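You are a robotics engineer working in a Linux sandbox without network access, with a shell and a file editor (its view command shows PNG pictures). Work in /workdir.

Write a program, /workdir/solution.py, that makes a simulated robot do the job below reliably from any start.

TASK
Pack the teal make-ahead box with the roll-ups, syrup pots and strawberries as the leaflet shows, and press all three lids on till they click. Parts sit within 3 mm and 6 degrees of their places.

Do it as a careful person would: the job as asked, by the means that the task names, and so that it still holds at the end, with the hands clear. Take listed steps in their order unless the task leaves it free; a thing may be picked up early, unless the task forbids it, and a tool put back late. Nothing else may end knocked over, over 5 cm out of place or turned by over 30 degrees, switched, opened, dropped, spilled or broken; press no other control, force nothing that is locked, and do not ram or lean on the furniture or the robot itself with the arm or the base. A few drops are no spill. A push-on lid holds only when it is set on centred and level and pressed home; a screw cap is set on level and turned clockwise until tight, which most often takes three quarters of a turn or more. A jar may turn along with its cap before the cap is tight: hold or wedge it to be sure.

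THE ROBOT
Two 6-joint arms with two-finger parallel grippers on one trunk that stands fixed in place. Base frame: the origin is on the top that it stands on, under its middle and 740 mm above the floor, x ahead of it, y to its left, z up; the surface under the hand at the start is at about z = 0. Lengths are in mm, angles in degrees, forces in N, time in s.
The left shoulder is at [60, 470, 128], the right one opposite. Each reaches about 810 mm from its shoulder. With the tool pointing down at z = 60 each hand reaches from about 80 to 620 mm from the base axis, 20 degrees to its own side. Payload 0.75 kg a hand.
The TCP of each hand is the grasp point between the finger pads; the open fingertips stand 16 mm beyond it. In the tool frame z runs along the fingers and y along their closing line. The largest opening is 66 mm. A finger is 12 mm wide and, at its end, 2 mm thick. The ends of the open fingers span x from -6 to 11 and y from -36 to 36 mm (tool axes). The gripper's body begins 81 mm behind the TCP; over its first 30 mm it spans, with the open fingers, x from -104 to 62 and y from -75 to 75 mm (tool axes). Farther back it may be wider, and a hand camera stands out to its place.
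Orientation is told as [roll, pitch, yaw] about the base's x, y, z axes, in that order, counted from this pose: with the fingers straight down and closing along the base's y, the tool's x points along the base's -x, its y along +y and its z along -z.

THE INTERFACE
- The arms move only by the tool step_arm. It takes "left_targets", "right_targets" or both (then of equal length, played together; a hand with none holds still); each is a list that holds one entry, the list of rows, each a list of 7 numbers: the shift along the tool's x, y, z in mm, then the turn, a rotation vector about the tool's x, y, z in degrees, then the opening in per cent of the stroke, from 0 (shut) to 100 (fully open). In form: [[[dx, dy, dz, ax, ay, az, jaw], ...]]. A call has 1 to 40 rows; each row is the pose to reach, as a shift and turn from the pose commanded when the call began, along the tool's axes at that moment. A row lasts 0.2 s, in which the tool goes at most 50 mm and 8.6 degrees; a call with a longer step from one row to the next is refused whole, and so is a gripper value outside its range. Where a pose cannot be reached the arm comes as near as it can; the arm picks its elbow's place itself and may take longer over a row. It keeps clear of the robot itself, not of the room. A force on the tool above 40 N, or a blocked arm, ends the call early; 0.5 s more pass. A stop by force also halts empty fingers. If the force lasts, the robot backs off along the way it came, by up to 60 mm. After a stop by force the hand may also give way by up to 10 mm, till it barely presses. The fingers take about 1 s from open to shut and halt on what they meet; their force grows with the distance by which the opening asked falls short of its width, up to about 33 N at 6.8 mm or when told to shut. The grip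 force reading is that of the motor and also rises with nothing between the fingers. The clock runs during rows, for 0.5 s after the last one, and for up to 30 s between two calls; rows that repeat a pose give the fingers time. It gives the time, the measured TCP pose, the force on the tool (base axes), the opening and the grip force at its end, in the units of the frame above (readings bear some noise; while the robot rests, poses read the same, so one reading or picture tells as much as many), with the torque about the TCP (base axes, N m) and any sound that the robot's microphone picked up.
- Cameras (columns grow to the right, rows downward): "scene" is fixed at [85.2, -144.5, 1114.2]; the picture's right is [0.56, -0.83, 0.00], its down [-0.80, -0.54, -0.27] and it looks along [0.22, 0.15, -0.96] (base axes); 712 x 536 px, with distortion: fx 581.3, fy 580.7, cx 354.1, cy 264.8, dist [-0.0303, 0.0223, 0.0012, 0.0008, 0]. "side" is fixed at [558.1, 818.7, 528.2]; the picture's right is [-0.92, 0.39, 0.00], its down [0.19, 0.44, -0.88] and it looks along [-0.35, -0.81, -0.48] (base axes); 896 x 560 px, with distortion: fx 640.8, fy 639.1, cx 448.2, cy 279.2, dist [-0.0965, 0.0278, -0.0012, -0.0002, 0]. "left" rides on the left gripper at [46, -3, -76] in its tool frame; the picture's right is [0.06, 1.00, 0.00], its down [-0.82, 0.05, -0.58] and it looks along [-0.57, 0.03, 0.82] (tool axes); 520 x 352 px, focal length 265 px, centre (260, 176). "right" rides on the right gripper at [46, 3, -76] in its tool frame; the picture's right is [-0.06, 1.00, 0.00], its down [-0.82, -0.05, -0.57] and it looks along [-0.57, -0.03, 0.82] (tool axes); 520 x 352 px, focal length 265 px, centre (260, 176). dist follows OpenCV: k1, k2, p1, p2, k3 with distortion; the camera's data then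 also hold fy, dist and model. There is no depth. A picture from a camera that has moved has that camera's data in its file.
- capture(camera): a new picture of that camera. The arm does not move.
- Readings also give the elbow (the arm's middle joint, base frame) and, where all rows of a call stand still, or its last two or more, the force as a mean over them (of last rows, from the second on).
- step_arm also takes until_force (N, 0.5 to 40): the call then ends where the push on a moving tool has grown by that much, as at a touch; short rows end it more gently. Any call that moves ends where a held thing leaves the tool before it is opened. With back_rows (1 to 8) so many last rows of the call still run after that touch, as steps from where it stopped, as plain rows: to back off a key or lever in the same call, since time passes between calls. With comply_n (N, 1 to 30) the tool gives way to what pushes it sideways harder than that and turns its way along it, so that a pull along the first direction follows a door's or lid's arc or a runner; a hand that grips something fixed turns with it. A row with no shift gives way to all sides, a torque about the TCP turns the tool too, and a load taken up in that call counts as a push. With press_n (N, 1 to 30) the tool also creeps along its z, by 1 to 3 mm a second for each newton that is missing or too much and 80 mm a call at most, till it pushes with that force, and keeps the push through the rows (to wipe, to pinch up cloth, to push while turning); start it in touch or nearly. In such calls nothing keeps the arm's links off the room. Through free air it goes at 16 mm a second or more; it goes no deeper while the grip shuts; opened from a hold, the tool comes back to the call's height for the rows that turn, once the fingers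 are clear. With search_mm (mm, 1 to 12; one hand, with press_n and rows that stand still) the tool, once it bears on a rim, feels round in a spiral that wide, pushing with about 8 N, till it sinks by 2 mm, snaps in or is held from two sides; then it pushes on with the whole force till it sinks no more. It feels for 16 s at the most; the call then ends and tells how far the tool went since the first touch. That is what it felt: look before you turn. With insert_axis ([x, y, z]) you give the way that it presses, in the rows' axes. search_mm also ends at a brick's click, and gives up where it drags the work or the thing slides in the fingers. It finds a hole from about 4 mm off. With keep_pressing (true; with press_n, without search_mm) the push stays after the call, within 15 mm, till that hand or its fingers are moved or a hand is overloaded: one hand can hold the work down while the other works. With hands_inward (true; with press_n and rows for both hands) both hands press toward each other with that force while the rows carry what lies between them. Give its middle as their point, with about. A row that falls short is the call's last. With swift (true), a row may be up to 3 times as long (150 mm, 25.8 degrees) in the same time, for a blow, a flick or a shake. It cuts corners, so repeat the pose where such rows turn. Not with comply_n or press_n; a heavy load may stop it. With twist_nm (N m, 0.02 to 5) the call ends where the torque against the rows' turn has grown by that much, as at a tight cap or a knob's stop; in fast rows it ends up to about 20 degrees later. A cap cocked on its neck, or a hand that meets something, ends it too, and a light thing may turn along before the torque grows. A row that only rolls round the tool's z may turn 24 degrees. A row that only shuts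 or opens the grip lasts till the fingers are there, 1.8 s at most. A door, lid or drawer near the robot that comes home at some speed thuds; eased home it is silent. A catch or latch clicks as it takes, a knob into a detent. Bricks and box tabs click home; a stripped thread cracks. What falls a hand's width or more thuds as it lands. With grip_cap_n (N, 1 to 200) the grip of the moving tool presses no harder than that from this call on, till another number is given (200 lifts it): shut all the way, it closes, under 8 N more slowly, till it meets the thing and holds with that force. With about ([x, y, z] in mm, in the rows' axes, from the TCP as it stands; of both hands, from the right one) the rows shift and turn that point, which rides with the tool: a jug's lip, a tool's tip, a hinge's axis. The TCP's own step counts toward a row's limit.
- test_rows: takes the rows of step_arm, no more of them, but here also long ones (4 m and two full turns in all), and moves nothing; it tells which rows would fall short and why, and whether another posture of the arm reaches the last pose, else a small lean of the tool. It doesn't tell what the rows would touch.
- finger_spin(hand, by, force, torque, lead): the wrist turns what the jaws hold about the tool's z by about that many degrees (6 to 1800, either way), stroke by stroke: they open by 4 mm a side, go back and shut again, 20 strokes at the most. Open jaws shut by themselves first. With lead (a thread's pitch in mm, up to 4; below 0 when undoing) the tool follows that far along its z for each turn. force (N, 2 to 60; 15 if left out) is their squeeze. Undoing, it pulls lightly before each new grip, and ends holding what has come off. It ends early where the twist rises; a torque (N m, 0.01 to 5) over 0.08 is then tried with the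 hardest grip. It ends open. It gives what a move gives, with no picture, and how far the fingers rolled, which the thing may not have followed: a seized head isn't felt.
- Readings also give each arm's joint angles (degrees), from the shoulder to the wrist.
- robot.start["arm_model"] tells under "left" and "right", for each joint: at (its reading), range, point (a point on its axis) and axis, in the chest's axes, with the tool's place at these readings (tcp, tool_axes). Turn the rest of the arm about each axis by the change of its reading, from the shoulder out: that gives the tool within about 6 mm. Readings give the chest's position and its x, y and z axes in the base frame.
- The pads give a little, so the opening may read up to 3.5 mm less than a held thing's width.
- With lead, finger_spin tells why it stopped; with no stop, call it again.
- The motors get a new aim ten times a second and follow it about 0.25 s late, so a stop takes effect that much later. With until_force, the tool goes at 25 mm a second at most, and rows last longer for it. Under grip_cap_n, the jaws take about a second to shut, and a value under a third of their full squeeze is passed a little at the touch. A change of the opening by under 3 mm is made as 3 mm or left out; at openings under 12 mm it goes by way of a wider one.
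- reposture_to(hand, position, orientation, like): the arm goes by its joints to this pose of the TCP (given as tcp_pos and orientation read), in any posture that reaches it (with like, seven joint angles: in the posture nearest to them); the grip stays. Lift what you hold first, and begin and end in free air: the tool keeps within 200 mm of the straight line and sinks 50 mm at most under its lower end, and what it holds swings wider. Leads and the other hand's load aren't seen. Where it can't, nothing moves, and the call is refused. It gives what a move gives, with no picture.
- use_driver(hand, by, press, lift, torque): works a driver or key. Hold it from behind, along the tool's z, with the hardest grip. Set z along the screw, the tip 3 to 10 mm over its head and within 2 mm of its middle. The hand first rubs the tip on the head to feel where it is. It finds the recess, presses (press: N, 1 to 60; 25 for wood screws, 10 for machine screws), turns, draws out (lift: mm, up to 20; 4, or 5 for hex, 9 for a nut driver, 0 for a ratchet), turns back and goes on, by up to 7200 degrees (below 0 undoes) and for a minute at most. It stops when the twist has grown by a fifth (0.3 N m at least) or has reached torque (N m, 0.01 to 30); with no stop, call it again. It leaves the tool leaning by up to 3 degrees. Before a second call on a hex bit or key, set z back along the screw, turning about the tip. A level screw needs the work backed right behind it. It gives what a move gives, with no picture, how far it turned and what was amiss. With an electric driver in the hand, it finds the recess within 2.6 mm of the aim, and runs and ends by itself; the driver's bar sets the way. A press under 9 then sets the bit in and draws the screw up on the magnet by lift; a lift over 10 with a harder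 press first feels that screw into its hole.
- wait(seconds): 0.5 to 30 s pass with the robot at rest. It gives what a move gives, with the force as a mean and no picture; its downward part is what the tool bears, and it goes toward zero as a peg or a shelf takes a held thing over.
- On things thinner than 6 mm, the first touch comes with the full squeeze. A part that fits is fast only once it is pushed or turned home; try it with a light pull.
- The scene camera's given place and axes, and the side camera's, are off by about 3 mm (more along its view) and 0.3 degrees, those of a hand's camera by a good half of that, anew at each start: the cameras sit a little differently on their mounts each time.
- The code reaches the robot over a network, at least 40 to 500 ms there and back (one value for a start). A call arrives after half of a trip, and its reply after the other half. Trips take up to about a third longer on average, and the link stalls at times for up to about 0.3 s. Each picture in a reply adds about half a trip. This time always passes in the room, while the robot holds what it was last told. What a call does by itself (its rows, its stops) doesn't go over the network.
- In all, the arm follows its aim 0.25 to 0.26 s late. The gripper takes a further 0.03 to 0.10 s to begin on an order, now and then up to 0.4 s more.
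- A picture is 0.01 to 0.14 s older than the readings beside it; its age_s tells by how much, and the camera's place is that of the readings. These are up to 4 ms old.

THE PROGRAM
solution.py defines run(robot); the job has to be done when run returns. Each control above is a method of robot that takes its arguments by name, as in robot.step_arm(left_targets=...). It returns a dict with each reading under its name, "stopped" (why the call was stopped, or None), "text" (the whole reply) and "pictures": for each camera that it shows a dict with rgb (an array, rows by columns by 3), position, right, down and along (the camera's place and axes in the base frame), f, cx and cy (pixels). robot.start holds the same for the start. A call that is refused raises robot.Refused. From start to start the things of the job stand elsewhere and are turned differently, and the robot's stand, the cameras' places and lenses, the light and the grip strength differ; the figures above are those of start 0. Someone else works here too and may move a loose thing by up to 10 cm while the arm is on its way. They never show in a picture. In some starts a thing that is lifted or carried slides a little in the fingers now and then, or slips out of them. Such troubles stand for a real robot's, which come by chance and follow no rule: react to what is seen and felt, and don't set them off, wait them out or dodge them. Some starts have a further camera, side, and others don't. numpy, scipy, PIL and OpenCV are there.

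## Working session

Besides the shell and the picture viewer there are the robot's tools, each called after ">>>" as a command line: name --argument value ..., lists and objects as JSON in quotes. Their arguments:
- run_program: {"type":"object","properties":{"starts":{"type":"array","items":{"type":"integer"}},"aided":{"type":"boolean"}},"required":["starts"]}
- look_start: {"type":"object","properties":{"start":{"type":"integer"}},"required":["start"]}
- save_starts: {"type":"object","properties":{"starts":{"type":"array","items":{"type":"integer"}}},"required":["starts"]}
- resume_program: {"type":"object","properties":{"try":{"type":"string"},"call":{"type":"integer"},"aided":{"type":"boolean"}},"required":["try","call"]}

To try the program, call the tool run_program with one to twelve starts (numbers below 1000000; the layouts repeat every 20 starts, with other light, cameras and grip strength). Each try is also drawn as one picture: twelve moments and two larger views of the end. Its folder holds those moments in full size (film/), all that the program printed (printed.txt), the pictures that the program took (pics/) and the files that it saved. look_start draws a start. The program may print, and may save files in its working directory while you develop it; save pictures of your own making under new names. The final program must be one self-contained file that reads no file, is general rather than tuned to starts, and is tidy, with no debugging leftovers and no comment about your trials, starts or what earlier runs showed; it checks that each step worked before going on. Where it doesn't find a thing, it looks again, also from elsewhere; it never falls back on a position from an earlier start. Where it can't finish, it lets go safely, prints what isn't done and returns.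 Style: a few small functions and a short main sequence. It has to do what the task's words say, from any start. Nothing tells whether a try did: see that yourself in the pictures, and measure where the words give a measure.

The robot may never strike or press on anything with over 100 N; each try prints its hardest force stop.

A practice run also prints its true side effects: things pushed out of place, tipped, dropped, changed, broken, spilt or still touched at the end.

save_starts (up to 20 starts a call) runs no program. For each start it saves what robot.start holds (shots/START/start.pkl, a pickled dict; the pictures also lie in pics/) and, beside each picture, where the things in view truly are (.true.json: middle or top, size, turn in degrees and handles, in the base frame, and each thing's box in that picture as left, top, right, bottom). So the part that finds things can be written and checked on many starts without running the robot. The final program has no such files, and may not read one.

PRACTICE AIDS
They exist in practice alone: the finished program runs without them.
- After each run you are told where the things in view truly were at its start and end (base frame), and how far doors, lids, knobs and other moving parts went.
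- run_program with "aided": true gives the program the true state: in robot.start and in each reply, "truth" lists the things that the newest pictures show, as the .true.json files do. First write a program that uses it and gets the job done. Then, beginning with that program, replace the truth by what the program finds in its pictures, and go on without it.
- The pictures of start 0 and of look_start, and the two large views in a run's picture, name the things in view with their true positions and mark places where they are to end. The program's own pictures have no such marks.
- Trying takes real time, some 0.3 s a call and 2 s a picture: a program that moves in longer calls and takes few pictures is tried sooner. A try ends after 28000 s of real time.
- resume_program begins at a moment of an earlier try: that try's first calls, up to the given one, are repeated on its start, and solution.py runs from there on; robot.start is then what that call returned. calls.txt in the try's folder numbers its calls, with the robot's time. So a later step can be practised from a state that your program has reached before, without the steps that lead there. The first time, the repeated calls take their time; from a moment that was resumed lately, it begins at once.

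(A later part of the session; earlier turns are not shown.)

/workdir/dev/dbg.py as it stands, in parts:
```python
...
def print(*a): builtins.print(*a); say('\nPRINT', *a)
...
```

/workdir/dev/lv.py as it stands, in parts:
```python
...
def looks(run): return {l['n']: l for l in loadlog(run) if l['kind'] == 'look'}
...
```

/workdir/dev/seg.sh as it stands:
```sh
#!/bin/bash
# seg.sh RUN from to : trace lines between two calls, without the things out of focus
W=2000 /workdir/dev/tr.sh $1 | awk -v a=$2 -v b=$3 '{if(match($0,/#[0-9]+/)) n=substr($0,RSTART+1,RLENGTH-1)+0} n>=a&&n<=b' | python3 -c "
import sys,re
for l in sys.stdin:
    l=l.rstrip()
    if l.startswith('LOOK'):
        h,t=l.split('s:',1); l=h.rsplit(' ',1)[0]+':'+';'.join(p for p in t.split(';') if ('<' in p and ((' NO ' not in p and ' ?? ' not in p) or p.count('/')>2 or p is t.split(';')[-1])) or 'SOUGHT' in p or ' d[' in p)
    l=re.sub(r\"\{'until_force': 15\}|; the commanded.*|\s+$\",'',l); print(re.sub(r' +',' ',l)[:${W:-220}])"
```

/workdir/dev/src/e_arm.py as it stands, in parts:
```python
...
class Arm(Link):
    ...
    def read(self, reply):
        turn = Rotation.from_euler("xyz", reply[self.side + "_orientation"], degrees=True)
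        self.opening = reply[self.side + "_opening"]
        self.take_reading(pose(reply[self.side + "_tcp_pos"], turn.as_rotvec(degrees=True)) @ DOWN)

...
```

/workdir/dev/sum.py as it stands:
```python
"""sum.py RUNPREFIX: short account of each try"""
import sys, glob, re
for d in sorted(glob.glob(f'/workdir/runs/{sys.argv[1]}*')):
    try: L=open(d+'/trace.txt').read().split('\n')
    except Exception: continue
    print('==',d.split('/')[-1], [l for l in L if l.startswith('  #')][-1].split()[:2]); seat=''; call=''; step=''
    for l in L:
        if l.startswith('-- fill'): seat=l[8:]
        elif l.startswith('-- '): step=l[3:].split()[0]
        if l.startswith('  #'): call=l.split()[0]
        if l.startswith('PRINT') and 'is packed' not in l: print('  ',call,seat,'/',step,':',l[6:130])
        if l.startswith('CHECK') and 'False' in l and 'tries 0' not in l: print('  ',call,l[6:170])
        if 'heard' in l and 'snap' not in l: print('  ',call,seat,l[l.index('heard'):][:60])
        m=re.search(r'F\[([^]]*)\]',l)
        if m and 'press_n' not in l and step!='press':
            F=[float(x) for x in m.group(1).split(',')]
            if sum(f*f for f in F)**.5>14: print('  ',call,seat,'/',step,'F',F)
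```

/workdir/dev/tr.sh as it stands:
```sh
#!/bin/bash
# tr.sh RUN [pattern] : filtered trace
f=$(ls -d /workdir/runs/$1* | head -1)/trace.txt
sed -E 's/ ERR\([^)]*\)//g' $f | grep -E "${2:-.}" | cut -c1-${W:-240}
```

```bash
cd /workdir && python3 dev/sum.py 020_start17 | head -30; grep -n -A9 -- '-- take roll' runs/020_start17/trace.txt | grep -v LOOK | cut -c1-200 | head -60
```

```text
== 020_start17 ['#608', 't=1033']
   #195 roll-up False offset [3.91 0.3  0.62] tries 1 rel [ 3.   2.5  0.2  0.   0.2 -0.6] TRUE in box (-55.0 -64.0 21.0 | 0.0 tilt 0.0) 12
   #202 roll-up / take : Setback: stopped in row 2 (left hand): the held thing left the tool; the commanded pose is now the measured one
   #206 roll-up False offset [3.22 1.29 0.42] tries 1 rel [ 1.4  2.9  1.2  0.1 -0.1  0.4] TRUE in box (-56.0 -65.0 21.0 | 1.0 tilt 0.0) 11
   #214 roll-up / take : Setback: the fingers have missed the roll-up
   #231 roll-up / take : Setback: stopped in row 2 (left hand): the held thing left the tool; the commanded pose is now the measured one
   #233 roll-up / approach : Setback: the roll-up is not where it was
   #302 roll-up False offset [3.95 0.24 0.34] tries 1 rel [ 3.3  2.2  0.2 -0.  -0.   0.3] TRUE in box (-56.0 -27.0 21.0 | 0.0 tilt 0.0) 9
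   #309 roll-up / take : Setback: stopped in row 2 (left hand): the held thing left the tool; the commanded pose is now the measured one
   #325 roll-up / take : Setback: stopped in row 2 (left hand): the held thing left the tool; the commanded pose is now the measured one
   #337 roll-up / take : Setback: the fingers have missed the roll-up
   #340 roll-up / approach : Setback: the roll-up is not where it was
   #357 roll-up / take : Setback: the fingers have missed the roll-up
   #392 roll-up False offset [ 5.22 -7.27  1.3 ] tries 1 rel [  -5.2    0.7   -8.3   -2.     0.7 -179.8] TRUE in box (-54.0 25.0 19.0 | 180.0 tilt 0.0) 69
   #568 strawberry / take : Setback: stopped in row 2 (left hand): the held thing left the tool; the commanded pose is now the measured one
   #570 strawberry / approach : Setback: the strawberry is not where it was
   #576 strawberry / approach : Setback: the strawberry is not where it was
   #581 strawberry / approach : Setback: the strawberry is not where it was
   #585 strawberry / approach : Setback: the strawberry is not where it was
   #589 strawberry / approach : Setback: the strawberry is not where it was
   #593 strawberry / approach : Setback: the strawberry is not where it was
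   #597 strawberry / approach : Setback: the strawberry is not where it was
   #601 strawberry / approach : Setback: the strawberry is not where it was
   #605 strawberry / approach : Setback: the strawberry is not where it was
   #605 strawberry / recover : Stopped: the strawberry could not be put in place
   #608 strawberry / recover : Not done: strawberry, strawberry, box lid
208:-- take roll-up left
209-  #170 t=277 l (335.5 222.8 83.1 | 89.9 tilt 17.5) o42.0 F[-0.9, 0.1, 0.0] g0.1   
210-  #171 t=279 l (328.8 224.6 56.0 | 89.9 tilt 17.3) o42.0 F[-0.1, 0.0, 1.8] g0.1 {'until_force': 15}   miss [1.2 0.7 0.1]
212-  #173 t=281 l (320.7 223.0 33.9 | 89.9 tilt 16.8) o42.0 F[0.4, -0.1, 0.7] g0.0 {'until_force': 15}   miss [ 0.  -0.7  0.6]
213-  #174 t=283 l (319.9 223.3 32.3 | 89.8 tilt 16.9) o22.6 F[-0.8, 0.3, 0.2] g1.6 {'grip_cap_n': 4}  
214-  #175 t=285 l (319.7 223.0 31.8 | 89.9 tilt 16.9) o21.2 F[1.0, 0.2, 2.2] g3.6 {'grip_cap_n': 4}  
215-  #176 t=287 l (319.6 222.1 56.1 | 89.9 tilt 16.9) o21.2 F[-0.1, -0.2, -2.2] g4.0    miss [-0.1 -0.9 -0.7]
217--- carry roll-up left
--
242:-- take roll-up left
243-  #198 t=317 l (149.9 54.5 83.8 | 90.5 tilt 17.0) o30.8 F[-1.7, 2.3, -0.4] g0.1   
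244-  #199 t=320 l (140.0 59.9 54.1 | 89.6 tilt 17.3) o30.8 F[0.0, -1.4, 1.5] g0.2 {'until_force': 15}   miss [0.7 0.2 0.2]
246-  #201 t=322 l (133.8 55.8 32.0 | 89.9 tilt 17.0) o30.8 F[-0.4, 0.0, 0.7] g0.1 {'until_force': 15}   miss [-0.2 -0.4  0.3]
247-  #202 t=325 l (133.3 55.8 31.1 | 90.2 tilt 17.1) o21.6 F[0.0, 1.7, 0.3] g0.1 {'grip_cap_n': 4} stopped in row 2 (left hand): the held thing left the tool; the commanded pose is now the measured o
248-PRINT Setback: stopped in row 2 (left hand): the held thing left the tool; the commanded pose is now the measured one
249-
250--- recover
251-  #203 t=327 l (154.2 58.6 87.2 | 90.4 tilt 17.6) o21.6 F[0.5, -0.3, -0.5] g0.1   
--
259:-- take roll-up left
260-  #209 t=336 l (147.6 56.1 85.1 | 90.8 tilt 17.0) o28.8 F[0.1, 0.6, 0.4] g0.1   
261-  #210 t=338 l (138.7 59.7 54.4 | 90.4 tilt 16.8) o28.8 F[-0.4, -0.7, 1.1] g0.1 {'until_force': 15}   miss [ 0.   1.3 -0.5]
263-  #212 t=341 l (132.4 58.8 32.3 | 90.4 tilt 16.8) o28.8 F[0.2, -0.1, 1.5] g0.1 {'until_force': 15}   miss [ 0.4  0.4 -0.1]
264-  #213 t=342 l (131.6 59.7 30.0 | 90.1 tilt 17.1) o21.8 F[-0.5, 1.6, 0.6] g0.4 {'grip_cap_n': 4}  
265-  #214 t=344 l (131.1 59.6 30.0 | 90.1 tilt 17.2) o17.6 F[-1.4, 1.3, 0.8] g3.9 {'grip_cap_n': 4}  
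266-PRINT Setback: the fingers have missed the roll-up
267-
268--- recover
--
286:-- take roll-up left
287-  #227 t=363 l (358.0 223.8 84.5 | 90.4 tilt 17.3) o40.8 F[-1.3, 1.2, 0.6] g0.0   
288-  #228 t=365 l (362.0 223.2 56.2 | 90.0 tilt 17.1) o40.8 F[1.0, -0.9, 1.9] g0.1 {'until_force': 15}   miss [-0.9 -0.7  0.1]
290-  #230 t=368 l (370.3 223.6 33.6 | 90.3 tilt 17.1) o40.8 F[-0.6, -0.7, 1.6] g0.1 {'until_force': 15}   miss [ 0.4 -0.3  0.2]
291-  #231 t=370 l (371.0 224.8 32.4 | 90.5 tilt 17.1) o22.4 F[-0.1, 0.1, 2.3] g3.2 {'grip_cap_n': 4} stopped in row 2 (left hand): the held thing left the tool; the commanded pose is now the measured
292-PRINT Setback: stopped in row 2 (left hand): the held thing left the tool; the commanded pose is now the measured one
293-
294--- recover
295-  #232 t=372 l (351.6 229.1 92.6 | 91.0 tilt 16.8) o22.4 F[-0.3, 0.3, -2.8] g3.1   
--
310:-- take roll-up left
311-  #241 t=388 l (329.0 226.1 84.3 | 89.8 tilt 17.4) o40.8 F[-0.8, 1.0, -0.2] g0.1   
312-  #242 t=390 l (334.7 228.9 56.3 | 89.8 tilt 16.8) o40.8 F[-0.5, -0.2, 2.1] g0.0 {'until_force': 15}   miss [-1.7  0.7  0.1]
314-  #244 t=393 l (342.6 228.6 34.7 | 89.9 tilt 17.1) o40.8 F[-0.8, -0.2, 1.6] g0.1 {'until_force': 15}   miss [-0.6  0.3  0.9]
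315-  #245 t=396 l (342.8 230.3 32.6 | 90.2 tilt 16.9) o21.6 F[-0.3, 0.0, -0.5] g1.3 {'grip_cap_n': 4}  
316-  #246 t=397 l (343.1 230.6 32.5 | 90.1 tilt 17.0) o18.4 F[-0.2, -0.7, 0.5] g5.4 {'grip_cap_n': 4}  
317-  #247 t=399 l (343.5 230.2 57.5 | 90.2 tilt 16.9) o18.4 F[0.3, -0.2, -2.2] g5.2    miss [ 0.4 -0.4  0. ]
319--- carry roll-up left
--
352:-- take roll-up left
353-  #274 t=436 l (419.0 222.3 84.9 | 90.0 tilt 11.1) o42.8 F[-0.7, 1.4, 0.5] g0.1   
354-  #275 t=438 l (422.1 223.0 56.6 | 90.1 tilt 10.9) o42.8 F[-0.7, -1.6, 1.7] g0.0 {'until_force': 15}   miss [-0.3 -0.9  0.2]
356-  #277 t=440 l (426.6 224.0 33.4 | 90.2 tilt 10.9) o42.8 F[-0.5, 0.0, 1.4] g0.0 {'until_force': 15}   miss [-0.2  0.1 -0.3]
357-  #278 t=442 l (427.6 224.4 32.7 | 90.3 tilt 11.2) o22.4 F[0.2, -1.0, 3.1] g3.0 {'grip_cap_n': 4}  
358-  #279 t=444 l (427.5 224.4 32.5 | 90.3 tilt 11.2) o22.4 F[0.8, -1.4, 3.2] g2.5 {'grip_cap_n': 4}  
359-  #280 t=446 l (428.3 224.6 58.2 | 90.4 tilt 11.5) o22.4 F[1.0, -0.7, -2.3] g2.6    miss [0.7 0.2 0.7]
361--- carry roll-up left
--
389:-- take roll-up left
390-  #305 t=481 l (158.0 56.2 84.1 | 89.9 tilt 11.1) o30.0 F[0.1, 1.0, -0.1] g0.0   
391-  #306 t=484 l (160.2 60.3 54.6 | 89.9 tilt 10.9) o30.0 F[0.2, 0.2, 1.4] g0.0 {'until_force': 15}   miss [-0.2  0.2  0.3]
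```

```bash
cd /workdir && for r in 018_start40 019_start11 019_start13 019_start17 019_start2; do echo $r; grep -A7 -E -- '-- take (roll|straw)' runs/$r/trace.txt | grep -A1 grip_cap | grep -v '^--' | sed 's/.*) o/o/' | cut -c1-60 | paste - - ; done
```

```text
018_start40
o21.2 F[1.9, -0.2, 3.1] g4.1 {'grip_cap_n': 4}  	o21.2 F[0.7, 0.0, -3.0] g3.9    miss [ 0.4 -0.1  0.2]
o20.3 F[0.9, -0.6, 2.2] g0.9 {'grip_cap_n': 4}  	o20.9 F[-0.2, 1.3, -2.3] g4.1    miss [1.3 0.1 0.2]
o21.2 F[0.3, 0.2, 3.3] g3.5 {'grip_cap_n': 4}  	o21.2 F[0.8, -1.1, -1.8] g3.6    miss [0.8 0.5 1.2]
o20.3 F[-0.6, -0.3, 1.8] g0.9 {'grip_cap_n': 4}  	o21.2 F[0.3, 0.1, -1.7] g4.6    miss [-0.  -0.4  0.1]
o40.9 F[-0.2, 0.5, 4.0] g4.7 {'grip_cap_n': 5}  	o40.6 F[-0.1, -0.1, -2.6] g4.2    miss [ 0.7 -0.4  0.7]
o40.6 F[0.4, 1.3, 3.5] g3.6 {'grip_cap_n': 5}  	o40.6 F[-0.6, 0.5, -1.2] g4.6    miss [ 0.5 -1.  -0.1]
019_start11
o20.9 F[-1.0, 0.0, 0.2] g8.2 {'grip_cap_n': 4}  	o20.5 F[0.8, -0.3, -1.7] g4.6    miss [ 0.9  0.8 -1.5]
o19.8 F[0.5, -0.8, 0.8] g3.3 {'grip_cap_n': 4}  	o20.0 F[0.0, -0.1, -1.4] g3.5    miss [ 0.  -0.4 -0.8]
o18.0 F[0.1, 0.3, -0.1] g9.4 {'grip_cap_n': 4}  	o18.5 F[0.4, 0.1, -2.4] g4.7    miss [-1.2 -1.1 -0.8]
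019_start13
o21.4 F[0.5, 0.0, 1.1] g3.1 {'grip_cap_n': 4}  	o21.4 F[0.1, -0.8, -1.5] g3.6    miss [ 0.4 -0.1  0.1]
o21.6 F[0.8, -0.4, 3.2] g4.2 {'grip_cap_n': 4}  	o21.4 F[0.1, 0.2, -2.8] g4.3    miss [ 0.2 -0.3 -1. ]
o22.0 F[0.1, -0.5, 2.9] g3.1 {'grip_cap_n': 4}  	o22.0 F[-0.8, -0.3, -3.1] g3.0    miss [ 0.3  0.2 -2.3]
o20.9 F[-3.6, 1.7, -0.2] g1.5 {'grip_cap_n': 4}  	o21.1 F[0.7, 0.1, -2.1] g4.0    miss [-0.3  0.9 -0.8]
o40.5 F[0.4, -1.2, 3.3] g4.3 {'grip_cap_n': 5}  	o40.5 F[-0.7, 0.5, -2.9] g4.3    miss [-1.1 -0.2  0.2]
o40.5 F[-0.1, 0.3, 2.8] g5.3 {'grip_cap_n': 5}  	o40.3 F[0.3, 0.1, -2.0] g5.4    miss [-0.4 -0.7  0.3]
o40.7 F[0.6, -1.0, 6.5] g3.4 {'grip_cap_n': 5}  	o18.9 F[-0.8, 0.7, -0.3] g0.3  stopped in row 4 (right hand)
019_start17
o20.4 F[-0.8, 0.7, 1.8] g1.5 {'grip_cap_n': 4}  	o20.8 F[0.1, -0.1, -1.9] g4.8    miss [1.  0.  0.4]
o20.6 F[1.5, -1.1, 0.0] g3.1 {'grip_cap_n': 4}  	o21.2 F[-0.5, -0.6, -1.4] g4.7    miss [-0.3 -0.1  0.5]
o20.4 F[-0.6, -0.7, 2.6] g5.2 {'grip_cap_n': 4}  	o20.4 F[-0.7, -0.6, -2.7] g4.9    miss [-0.2  0.2  0.6]
o21.2 F[-0.7, -0.9, 0.5] g10.3 {'grip_cap_n': 4}  	o22.4 F[-0.4, 0.1, -2.4] g2.3    miss [-0.  -0.   1.5]
019_start2
o21.2 F[0.4, -0.3, 0.9] g10.7 {'grip_cap_n': 4}  	o21.2 F[1.9, -0.1, -0.9] g4.4    miss [-0.6  0.5  1.8]
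o20.8 F[0.7, -0.2, 2.6] g0.8 {'grip_cap_n': 4}  ['hardest pr	o21.2 F[0.0, 0.0, -3.3] g4.1   ['hardest press of base, trun
o20.4 F[-0.3, -1.0, 2.9] g0.8 {'grip_cap_n': 4}  ['hardest p	o20.8 F[0.5, -0.2, -2.4] g4.7   ['hardest press of base, tru
o19.6 F[-0.7, -0.8, 1.7] g7.8 {'grip_cap_n': 4}  ['hardest p	o20.4 F[-0.2, -0.2, -2.4] g3.8   ['hardest press of base, tr
o22.0 F[0.1, 0.0, 1.6] g3.1 {'grip_cap_n': 4}  ['hardest pre	o22.0 F[0.3, -0.2, -2.4] g2.8   ['hardest press of base, tru
o20.8 F[1.3, -0.2, 2.0] g1.8 {'grip_cap_n': 4}  ['hardest pr	o21.6 F[0.6, -0.2, -2.7] g3.4   ['hardest press of base, tru
o40.8 F[0.4, -0.5, 0.2] g4.4 {'grip_cap_n': 5}  ['hardest pr	o40.8 F[-0.5, -0.3, -2.1] g3.7   ['hardest press of base, tr
o39.6 F[0.5, -0.9, 4.6] g3.5 {'grip_cap_n': 5}  ['hardest pr	o39.6 F[-0.2, -0.2, -2.5] g3.5   ['hardest press of base, tr
o41.2 F[0.3, -0.8, 2.7] g3.2 {'grip_cap_n': 5}  ['hardest pr	o41.2 F[0.5, -0.1, -2.3] g2.7   ['hardest press of base, tru
```

```bash
cd /workdir && dev/seg.sh 020_start17 140 197
```

```text
 #140 t=239 l (195.6 55.1 102.1 | 90.3 tilt 0.6) o3.2 F[-0.9, 2.4, -1.4] g32.9 miss [ 0.1 0.2 -2.1]
LOOK 52 #141 right: box <0.97/0.79/1 0.97/0.78/1>; rack <0.79/0.61/6 0.80/0.62/1>
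LOOK 53 #142 left: box <0.99/0.80/1 ->; rack <0.55/0.69/2 0.58/0.70/0>
 #143 t=241 l (193.9 56.2 102.9 | 90.2 tilt 0.6) o3.2 F[0.6, -3.6, -1.0] g33.7 miss [-1.6 1.4 -1.4]
 #144 t=243 l (195.3 54.1 96.3 | 90.0 tilt 0.1) o3.2 F[0.7, -0.5, 0.3] g33.1 miss [-0.2 -0.8 -0.1]
LOOK 54 #145 right: box <0.92/0.75/1 0.92/0.75/1>; rack <0.78/0.60/2 0.80/0.61/1>
LOOK 55 #146 left: box <0.87/0.73/1 ->; rack <0.72/0.79/1 0.72/0.79/0>
-- insert rack left
 #147 t=245 l (195.3 54.2 94.7 | 90.2 tilt 0.0) o3.2 F[0.8, -3.0, -0.2] g32.5 miss [-0.2 -0.5 0.4]
 #148 t=247 l (196.6 54.7 86.3 | 90.3 tilt 0.5) o3.2 F[0.2, 0.2, 0.6] g33.1 miss [ 1.1 -0.1 -0.5]
LOOK 56 #149 right: box <0.75/0.69/0 0.76/0.69/0>; rack <0.76/0.63/1 0.81/0.65/1>
LOOK 57 #150 left: box <0.98/0.96/1 0.99/0.97/0>; rack <0.87/0.89/1 0.89/0.90/0>
 #151 t=250 l (195.7 54.4 79.2 | 90.1 tilt 0.2) o3.2 F[0.5, 0.3, 0.7] g33.0 miss [-0.3 -0.3 -0.5]
 #152 t=251 l (195.9 54.2 72.9 | 90.1 tilt 0.2) o3.2 F[-0.6, 0.4, 0.8] g32.9 miss [-0.1 -0.5 0.2]
 #153 t=253 l (196.4 54.0 65.4 | 90.1 tilt 0.2) o3.2 F[-0.4, -0.3, 0.2] g33.2 miss [ 0.4 -0.7 -0.3]
 #154 t=254 l (197.9 54.7 58.3 | 90.0 tilt 0.6) o3.2 F[0.0, -0.7, 0.7] g33.3 miss [ 1.9 -0. -0.4]
 #155 t=256 l (196.6 54.1 51.3 | 90.3 tilt 0.2) o3.2 F[0.1, -0.5, 0.3] g32.6 miss [ 0.6 -0.6 -0.4]
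 #156 t=257 l (196.4 54.1 45.5 | 90.1 tilt 0.2) o3.2 F[0.1, 0.1, 0.4] g33.0 miss [ 0.4 -0.6 0.8]
 #157 t=259 l (196.0 54.7 41.9 | 89.9 tilt 0.2) o3.2 F[0.5, 0.2, 0.2] g33.4 miss [ 0. 0. -0.1]
-- let_go rack box left
 #158 t=260 l (196.0 54.9 41.4 | 89.9 tilt 0.2) o19.2 F[-0.2, -0.3, 0.7] g0.1
 #159 t=262 l (196.1 54.9 84.8 | 89.9 tilt 0.4) o19.2 F[-0.5, -0.9, -2.0] g0.1 miss [0.2 0. 0.8]
-- approach rack left
 #160 t=264 l (195.5 91.5 145.7 | 90.1 tilt 0.1) o66.0 F[0.8, -3.7, -0.8] g0.0 miss [-0.5 -0.2 0.4]
LOOK 58 #161 left: box <0.90/0.81/6 0.92/0.82/1> d[ 1.7 0. -0. 0. 0. 0.1]; rack <0.95/0.86/1 0.96/0.87/0>
 #162 t=266 l (197.2 56.1 84.8 | 89.9 tilt 0.3) o66.0 F[0.3, 3.3, -0.6] g0.1 miss [ 0.6 -0.1 0.8]
LOOK 59 #163 left: box <0.95/0.85/2 0.94/0.88/2>; rack <1.00/0.95/1 1.00/0.95/0>
LOOK 60 #164 right: box <0.88/0.73/3 0.89/0.75/1>; rack <0.65/0.57/4 0.65/0.56/2>
CHECK rack True offset [0.74 0.55 0.26] tries 1 rel [ -0.5 0.5 0.4 -0.1 0.1 179.7] TRUE in box (-54.0 1.0 4.0 | 0.0 tilt 0.0) 0
-- fill roll-up
-- approach roll-up left
 #165 t=269 r (206.8 -133.7 211.3 | -69.8 tilt 31.9) o66.0 F[1.5, 1.6, 0.3] g0.1 miss [ 0.9 0.3 -0.4]
 #166 t=272 l (351.8 260.1 134.5 | 90.1 tilt 17.1) o66.0 F[3.5, -1.9, 0.0] g0.0 miss [-0.6 1.1 -1.3]
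LOOK 61 #167 left: strawberry d[ 0.4 0.3 -0.1 0. 0. 1.8]; roll-up <0.62/0.63/1 0.61/0.62/0>
 #168 t=274 l (336.0 223.0 84.5 | 89.8 tilt 17.2) o66.0 F[0.1, -0.3, 0.7] g0.0 miss [-0.2 -1. 1.2]
LOOK 62 #169 left: roll-up <0.60/0.60/0 0.60/0.60/0>
CHECK roll-up False offset [249.95 2.3 0.13] tries 0 rel [ 167.1 -185.8 2.2 -0. 0.1 -0.1]
-- take roll-up left
 #170 t=277 l (335.5 222.8 83.1 | 89.9 tilt 17.5) o42.0 F[-0.9, 0.1, 0.0] g0.1
 #171 t=279 l (328.8 224.6 56.0 | 89.9 tilt 17.3) o42.0 F[-0.1, 0.0, 1.8] g0.1 miss [1.2 0.7 0.1]
LOOK 63 #172 left: roll-up <0.61/0.61/1 0.62/0.62/0>
 #173 t=281 l (320.7 223.0 33.9 | 89.9 tilt 16.8) o42.0 F[0.4, -0.1, 0.7] g0.0 miss [ 0. -0.7 0.6]
 #174 t=283 l (319.9 223.3 32.3 | 89.8 tilt 16.9) o22.6 F[-0.8, 0.3, 0.2] g1.6 {'grip_cap_n': 4}
 #175 t=285 l (319.7 223.0 31.8 | 89.9 tilt 16.9) o21.2 F[1.0, 0.2, 2.2] g3.6 {'grip_cap_n': 4}
 #176 t=287 l (319.6 222.1 56.1 | 89.9 tilt 16.9) o21.2 F[-0.1, -0.2, -2.2] g4.0 miss [-0.1 -0.9 -0.7]
LOOK 64 #177 left: roll-up <0.55/0.55/0 0.58/0.58/0>
-- carry roll-up left
 #178 t=289 l (319.8 220.6 90.0 | 89.7 tilt 16.3) o21.2 F[0.5, 0.1, -1.8] g3.9 miss [-0.2 -0.4 -0.2]
 #179 t=293 l (133.8 55.1 87.8 | 89.9 tilt 16.6) o21.2 F[-1.5, 3.1, -1.2] g4.1 miss [-0.6 -0.9 -2.2]
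LOOK 65 #180 right: box <0.95/0.81/2 0.96/0.82/0>; rack <0.70/0.59/1 0.71/0.60/0>; roll-up <0.75/0.72/1 0.77/0.74/0>
LOOK 66 #181 left: box <1.00/0.95/1 1.00/0.97/0>; rack <0.80/0.90/0 0.79/0.89/0>; roll-up <0.79/0.79/2 0.81/0.81/0>
 #182 t=297 l (133.8 56.5 52.8 | 89.9 tilt 17.0) o21.2 F[0.1, 0.4, 1.7] g4.1 miss [-0.6 0.5 -0.3]
 #183 t=298 l (134.7 56.4 43.7 | 89.7 tilt 17.0) o21.2 F[0.2, -1.0, 1.2] g4.4 miss [0.3 0.4 0.6]
LOOK 67 #184 right: box <0.84/0.75/1 0.85/0.76/1>; rack <0.67/0.54/1 0.69/0.55/0>; roll-up NO <0.23/0.23/0 0.24/0.24/0>
LOOK 68 #185 left: box <1.00/0.92/0 1.00/0.94/0>; rack <0.69/0.76/0 0.76/0.80/0>; roll-up <0.78/0.78/0 0.77/0.77/0>
-- insert roll-up left
 #186 t=301 l (134.6 55.9 41.1 | 90.1 tilt 17.0) o21.2 F[0.7, -3.5, -0.3] g4.2 miss [ 0.1 -0.2 -0.1]
 #187 t=302 l (134.5 56.3 33.6 | 90.7 tilt 16.8) o21.2 F[1.1, -0.7, 0.4] g4.0 miss [ 0.1 0.3 -0.1]
LOOK 69 #188 right: box <0.91/0.80/1 0.91/0.79/0>; rack <0.67/0.53/0 0.67/0.54/0>; roll-up NO <0.08/0.08/0 0.07/0.07/0>
LOOK 70 #189 left: box <1.00/0.88/1 1.00/0.90/0>; rack <0.99/0.93/0 0.99/0.93/0>; roll-up <0.78/0.78/0 0.79/0.79/0>
 #190 t=305 l (134.9 56.4 31.3 | 90.6 tilt 16.8) o21.2 F[-0.1, -1.5, 0.9] g4.5 miss [0.3 0.4 0. ]
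-- let_go roll-up rack left
 #191 t=306 l (134.0 56.9 30.8 | 90.3 tilt 17.0) o34.2 F[0.4, 0.2, 0.7] g0.1
 #192 t=308 l (150.4 57.4 83.2 | 90.5 tilt 16.7) o34.2 F[0.2, 0.0, -2.3] g0.1 miss [ 0.3 -0.1 -0.2]
-- approach roll-up left
 #193 t=310 l (166.0 93.2 132.8 | 90.5 tilt 16.7) o66.0 F[1.5, -3.3, -0.4] g0.1 miss [ 0.4 0.5 -0.8]
LOOK 71 #194 left: box <0.94/0.82/5 0.94/0.82/2> d[ 1.3 -0. -0. 0. -0. 0.1]; rack <0.98/0.90/1 0.98/0.90/0>; roll-up <0.71/0.71/1 0.70/0.71/0>
 #195 t=313 l (150.5 56.6 83.8 | 90.2 tilt 16.8) o66.0 F[-1.1, 1.8, -0.9] g0.1 miss [ 0.3 -0.1 0.5]
LOOK 72 #196 left: box <1.00/0.89/1 1.00/0.90/1>; rack <0.99/0.93/0 0.99/0.93/0>; roll-up <0.78/0.78/1 0.77/0.77/0>
LOOK 73 #197 right: box <0.84/0.75/3 0.88/0.79/3>; rack <0.68/0.55/1 0.71/0.57/0>; roll-up <0.66/0.66/3 0.78/0.78/1> d[ 3.3 1.8 0.1 0. -0.1 -0.9]
CHECK roll-up False offset [3.91 0.3 0.62] tries 1 rel [ 3. 2.5 0.2 0. 0.2 -0.6] TRUE in box (-55.0 -64.0 21.0 | 0.0 tilt 0.0) 12
-- take roll-up left
```

```bash
cd /workdir && dev/seg.sh 020_start17 562 582; dev/seg.sh 020_start13 520 575 | grep -v '^ #.*miss \[' 
```

```text
 #562 t=925 l (250.6 188.3 84.1 | -1.2 tilt 0.2) o66.0 F[0.0, -0.7, 1.7] g0.1 miss [-0.2 1.5 0.1]
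LOOK 206 #563 left: roll-up d[ 0.3 -1.8 0.5 0. -0.3 0.1]; strawberry <0.91/0.91/0 0.93/0.93/0>
CHECK strawberry False offset [218.27 1.68 91.77] tries 0 rel [ 15.2 217.7 1.7 0. 0. -91.8]
-- take strawberry left
 #564 t=927 l (249.5 189.6 81.4 | -1.1 tilt 0.5) o60.0 F[-1.2, 1.0, 0.3] g0.1
 #565 t=929 l (251.0 185.9 58.9 | -1.1 tilt 0.3) o60.0 F[0.1, -0.8, 2.2] g0.0 miss [ 0.2 -1. -0.7]
LOOK 207 #566 left: strawberry <0.94/0.94/0 0.94/0.94/0>
 #567 t=932 l (250.6 186.5 28.5 | -1.1 tilt 0.0) o60.0 F[0.4, -0.2, 1.4] g0.1 miss [-0.2 -0.4 0.2]
 #568 t=935 l (250.1 187.3 27.0 | -1.3 tilt 0.0) o40.4 F[0.2, -0.8, 2.9] g5.1 {'grip_cap_n': 5} stopped in row 2 (left hand): the held thing left the tool
PRINT Setback: stopped in row 2 (left hand): the held thing left the tool
-- recover
 #569 t=937 l (250.2 190.2 89.4 | -1.1 tilt 1.0) o40.4 F[-0.6, 0.4, -1.9] g4.9
-- approach strawberry left
 #570 t=944 l (222.4 188.5 140.2 | 178.9 tilt 0.5) o66.0 F[0.6, -1.4, -1.4] g0.1 miss [0.6 1. 0.6]
LOOK 208 #571 left: strawberry NO <0.01/0.01/0 0.01/0.01/0 0.01/0.01/0>
PRINT Setback: the strawberry is not where it was
-- recover
 #572 t=949 l (248.2 290.7 217.0 | 94.6 tilt 6.8) o66.0 F[0.5, -0.6, -1.0] g0.0 miss [-0.9 -0.2 -0.9]
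LOOK 209 #573 left: strawberry d[ 0.4 0.1 -0. 0. 0. 3.1]; SOUGHT strawberry (261.1 220.5 5.8 | -55.6 tilt 0.0)
-- approach strawberry left
 #574 t=954 l (287.6 239.1 139.8 | 34.4 tilt 0.1) o66.0 F[-1.6, 0.6, -0.7] g0.1 miss [0. 0.5 0.1]
LOOK 210 #575 left: strawberry <0.53/0.53/0 0.53/0.53/0>
 #576 t=956 l (258.5 219.2 84.4 | 33.7 tilt 0.1) o66.0 F[0.5, 0.8, 1.4] g0.0 miss [-0.2 0.6 0.4]
LOOK 211 #577 left: strawberry ?? <0.43/0.43/0 0.47/0.47/0 0.52/0.52/2>
PRINT Setback: the strawberry is not where it was
-- recover
 #578 t=958 l (257.6 221.7 143.8 | 34.0 tilt 1.5) o66.0 F[0.7, -0.7, -2.3] g0.0
 #579 t=962 l (248.2 324.8 215.5 | 98.8 tilt 6.3) o66.0 F[0.7, -0.5, -0.6] g0.0 miss [-0.1 1.1 -2.4]
LOOK 212 #580 left: SOUGHT strawberry (259.9 220.7 5.8 | -71.2 tilt 0.0)
-- approach strawberry left
 #581 t=967 l (293.1 230.3 142.7 | 18.9 tilt 0.5) o66.0 F[-1.9, 1.8, -1.0] g0.1 miss [ 2.9 -0.7 3. ]
LOOK 213 #582 left: strawberry ?? <0.48/0.48/1 0.49/0.49/0 0.50/0.50/0>
PRINT Setback: the strawberry is not where it was
-- recover
LOOK 194 #521 left: strawberry <0.88/0.88/3 0.95/0.95/1>
 #523 t=774 l (249.3 182.5 27.2 | -0.6 tilt 0.2) o40.7 F[-0.4, 0.8, 3.1] g4.3 {'grip_cap_n': 5} stopped in row 2 (left hand): the held thing left the tool
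PRINT Setback: stopped in row 2 (left hand): the held thing left the tool
-- recover
 #524 t=776 l (246.1 185.7 90.3 | -0.7 tilt 0.8) o40.7 F[0.7, 0.0, -1.9] g4.9
-- approach strawberry left
LOOK 195 #526 left: strawberry NO <0.01/0.01/0 0.02/0.02/0 0.02/0.02/0>
PRINT Setback: the strawberry is not where it was
-- recover
LOOK 196 #528 left: strawberry d[-0.1 0. -0. -0. 0. 1.5]; SOUGHT strawberry (249.7 228.8 5.8 | 67.7 tilt 0.0)
-- approach strawberry left
LOOK 197 #530 left: strawberry <0.72/0.72/1 0.72/0.72/0> d[-0.4 0.2 -0. -0. 0. -1.4]
LOOK 198 #532 left: strawberry <0.70/0.70/0 0.69/0.69/0>
CHECK strawberry False offset [260.2 1.8 65.45] tries 0 rel [ 4.5 260.2 1.8 -0. 0. 65.5]
-- take strawberry left
 #533 t=796 l (251.7 227.3 82.4 | 156.4 tilt 0.2) o56.7 F[0.1, -0.3, 1.1] g0.0
LOOK 199 #535 left: strawberry <0.63/0.63/0 0.65/0.65/0>
 #536 t=800 l (255.6 227.2 41.2 | 155.0 tilt 0.2) o53.8 F[1.0, -0.7, -2.7] g0.0 stopped in row 6 (left hand): the force on the tool changed by as much as was asked
PRINT Setback: stopped in row 6 (left hand): the force on the tool changed by as much as was asked
-- recover
 #537 t=802 l (254.4 228.0 111.4 | 154.8 tilt 0.2) o53.8 F[0.7, 0.5, -2.2] g0.0
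-- approach strawberry left
LOOK 200 #539 left: strawberry <0.66/0.66/0 0.71/0.71/0>
LOOK 201 #541 left: strawberry <0.67/0.67/0 0.71/0.71/0>
CHECK strawberry False offset [260.03 1.77 64.06] tries 0 rel [ 4.5 260. 1.8 -0. 0. 64.1]
-- take strawberry left
 #542 t=806 l (251.1 226.3 83.0 | 154.5 tilt 0.3) o58.9 F[-0.9, 1.4, -0.1] g0.1
LOOK 202 #544 left: strawberry <0.66/0.66/0 0.68/0.68/0>
 #546 t=812 l (251.7 226.1 27.5 | 153.3 tilt 0.2) o40.9 F[0.7, 0.6, 0.8] g0.0 {'grip_cap_n': 5}
 #547 t=814 l (251.7 226.8 27.0 | 153.4 tilt 0.3) o29.9 F[-0.7, 0.1, 4.1] g4.3 {'grip_cap_n': 5}
PRINT Setback: the fingers have missed the strawberry
-- recover
 #548 t=816 l (252.2 226.9 26.8 | 153.3 tilt 0.2) o38.9 F[0.7, 1.0, 0.5] g0.1
 #549 t=818 l (249.2 229.7 90.1 | 153.2 tilt 1.3) o38.9 F[0.2, 0.4, -2.7] g0.0
-- approach strawberry left
LOOK 203 #551 left: strawberry <0.22/0.22/0 0.75/0.75/1> d[ 5.3 0.8 0. 0. 0. -0.5]
LOOK 204 #553 left: strawberry <0.70/0.70/1 0.73/0.73/0> d[ 0.2 -0.5 -0. -0. 0. -3.9]
CHECK strawberry False offset [265.04 1.71 59.29] tries 0 rel [ 6.7 265. 1.7 -0. 0. 59.3]
-- take strawberry left
 #554 t=822 l (254.6 233.1 83.5 | 152.7 tilt 0.2) o59.6 F[-0.4, -0.1, 0.8] g0.1
LOOK 205 #556 left: strawberry <0.71/0.71/1 0.69/0.69/0>
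 #558 t=829 l (254.3 231.9 27.6 | 147.9 tilt 0.3) o40.5 F[0.9, -0.8, 1.5] g0.0 {'grip_cap_n': 5}
 #559 t=830 l (253.9 231.5 27.4 | 147.8 tilt 0.1) o29.9 F[0.4, -0.6, 4.1] g3.7 {'grip_cap_n': 5}
PRINT Setback: the fingers have missed the strawberry
-- recover
 #560 t=832 l (253.6 231.2 27.0 | 147.8 tilt 0.1) o38.9 F[-0.8, 0.2, 0.7] g0.2
 #561 t=834 l (249.9 234.8 91.1 | 147.7 tilt 1.4) o38.9 F[1.4, -1.7, -1.8] g0.0
-- approach strawberry left
LOOK 206 #563 left: strawberry <0.17/0.17/0 0.76/0.76/1> d[ 5.4 0.1 0. -0. 0. 2.3]
LOOK 207 #565 left: strawberry <0.75/0.75/0 0.73/0.73/0> d[ 0.1 -0.3 0. -0. 0. -2.3]
CHECK strawberry False offset [269.69 1.76 58.43] tries 0 rel [ 9.7 269.5 1.7 -0. 0. 58.4]
-- take strawberry left
 #566 t=839 l (257.3 236.3 83.3 | 150.3 tilt 0.2) o59.4 F[0.1, 0.1, 0.3] g0.0
LOOK 208 #568 left: strawberry <0.66/0.66/0 0.67/0.67/0> d[-0.1 -0.1 -0. 0. 0. -1.5]
 #570 t=845 l (256.8 236.1 25.6 | 146.6 tilt 0.2) o41.6 F[1.4, 0.2, -0.2] g0.1 {'grip_cap_n': 5}
 #571 t=847 l (256.4 236.3 25.5 | 146.5 tilt 0.4) o29.9 F[0.3, -1.0, 1.7] g3.8 {'grip_cap_n': 5}
PRINT Setback: the fingers have missed the strawberry
-- recover
 #572 t=848 l (256.5 236.6 25.4 | 146.5 tilt 0.4) o38.9 F[-0.3, 0.1, -1.0] g0.1
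 #573 t=850 l (253.5 239.0 89.8 | 146.5 tilt 1.5) o38.9 F[0.6, 0.9, -2.1] g0.1
-- approach strawberry left
LOOK 209 #575 left: strawberry <0.22/0.22/0 0.73/0.73/1> d[ 5.1 1. 0. 0. 0. -1.6]
```

```bash
cd /workdir && python3 dev/lv.py 020_start17 206,209,210,211 4 1.6 raw crop=130,90,260,240; cp w/s.png w/a.png; python3 dev/lv.py 020_start13 196,197,198,199 4 1.6 crop=130,90,260,240; python3 -c "
import cv2,numpy as np
cv2.imwrite('/workdir/w/s.png',np.vstack([cv2.imread('/workdir/w/a.png'),cv2.imread('/workdir/w/s.png')]))"
cat > w/t.py <<'E'
import sys; sys.argv=['x']; exec(open('/workdir/dev/lv.py').read().split("if __name__")[0])
for run,ns in (('020_start17',(206,209,211)),('020_start13',(194,196,199,209))):
    L=looks(run)
    for n in ns: print(run,n,[{k:v for k,v in t.items() if k not in ('name','box','boxes')} for t in L[n]['truth'] if 'straw' in t['name']])
E
python3 w/t.py
```

```text
020_start17 206 [{'centre': [253.0, 260.0, 21.0], 'size': [43.0, 33.0, 32.0], 'yaw': -90.0, 'tilt': 0, 'foot_top_z': [5.0, 37.0]}, {'centre': [253.0, 185.0, 21.0], 'size': [43.0, 33.0, 32.0], 'yaw': -90.0, 'tilt': 0, 'foot_top_z': [5.0, 37.0]}]
020_start17 209 [{'centre': [253.0, 261.0, 21.0], 'size': [43.0, 33.0, 32.0], 'yaw': -91.0, 'tilt': 0, 'foot_top_z': [5.0, 37.0]}, {'centre': [258.0, 225.0, 23.0], 'size': [43.0, 33.0, 32.0], 'yaw': 84.0, 'tilt': 114, 'foot_top_z': [-4.0, 51.0]}]
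020_start17 211 [{'centre': [253.0, 261.0, 21.0], 'size': [43.0, 33.0, 32.0], 'yaw': -91.0, 'tilt': 0, 'foot_top_z': [5.0, 37.0]}, {'centre': [258.0, 225.0, 23.0], 'size': [43.0, 33.0, 32.0], 'yaw': 84.0, 'tilt': 114, 'foot_top_z': [-4.0, 51.0]}]
020_start13 194 [{'centre': [253.0, 260.0, 21.0], 'size': [43.0, 33.0, 32.0], 'yaw': -90.0, 'tilt': 0, 'foot_top_z': [5.0, 37.0]}, {'centre': [253.0, 185.0, 21.0], 'size': [43.0, 33.0, 32.0], 'yaw': -90.0, 'tilt': 0, 'foot_top_z': [5.0, 37.0]}]
020_start13 196 [{'centre': [253.0, 262.0, 21.0], 'size': [43.0, 33.0, 32.0], 'yaw': -91.0, 'tilt': 0, 'foot_top_z': [5.0, 37.0]}, {'centre': [248.0, 229.0, 23.0], 'size': [43.0, 33.0, 32.0], 'yaw': 85.0, 'tilt': 114, 'foot_top_z': [-4.0, 51.0]}]
020_start13 199 [{'centre': [253.0, 262.0, 21.0], 'size': [43.0, 33.0, 32.0], 'yaw': -91.0, 'tilt': 0, 'foot_top_z': [5.0, 37.0]}, {'centre': [248.0, 229.0, 23.0], 'size': [43.0, 33.0, 32.0], 'yaw': 85.0, 'tilt': 114, 'foot_top_z': [-4.0, 51.0]}]
020_start13 209 [{'centre': [249.0, 276.0, 21.0], 'size': [43.0, 33.0, 32.0], 'yaw': -103.0, 'tilt': 18, 'foot_top_z': [-2.0, 45.0]}, {'centre': [255.0, 243.0, 23.0], 'size': [43.0, 33.0, 32.0], 'yaw': 86.0, 'tilt': 114, 'foot_top_z': [-4.0, 51.0]}]
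```

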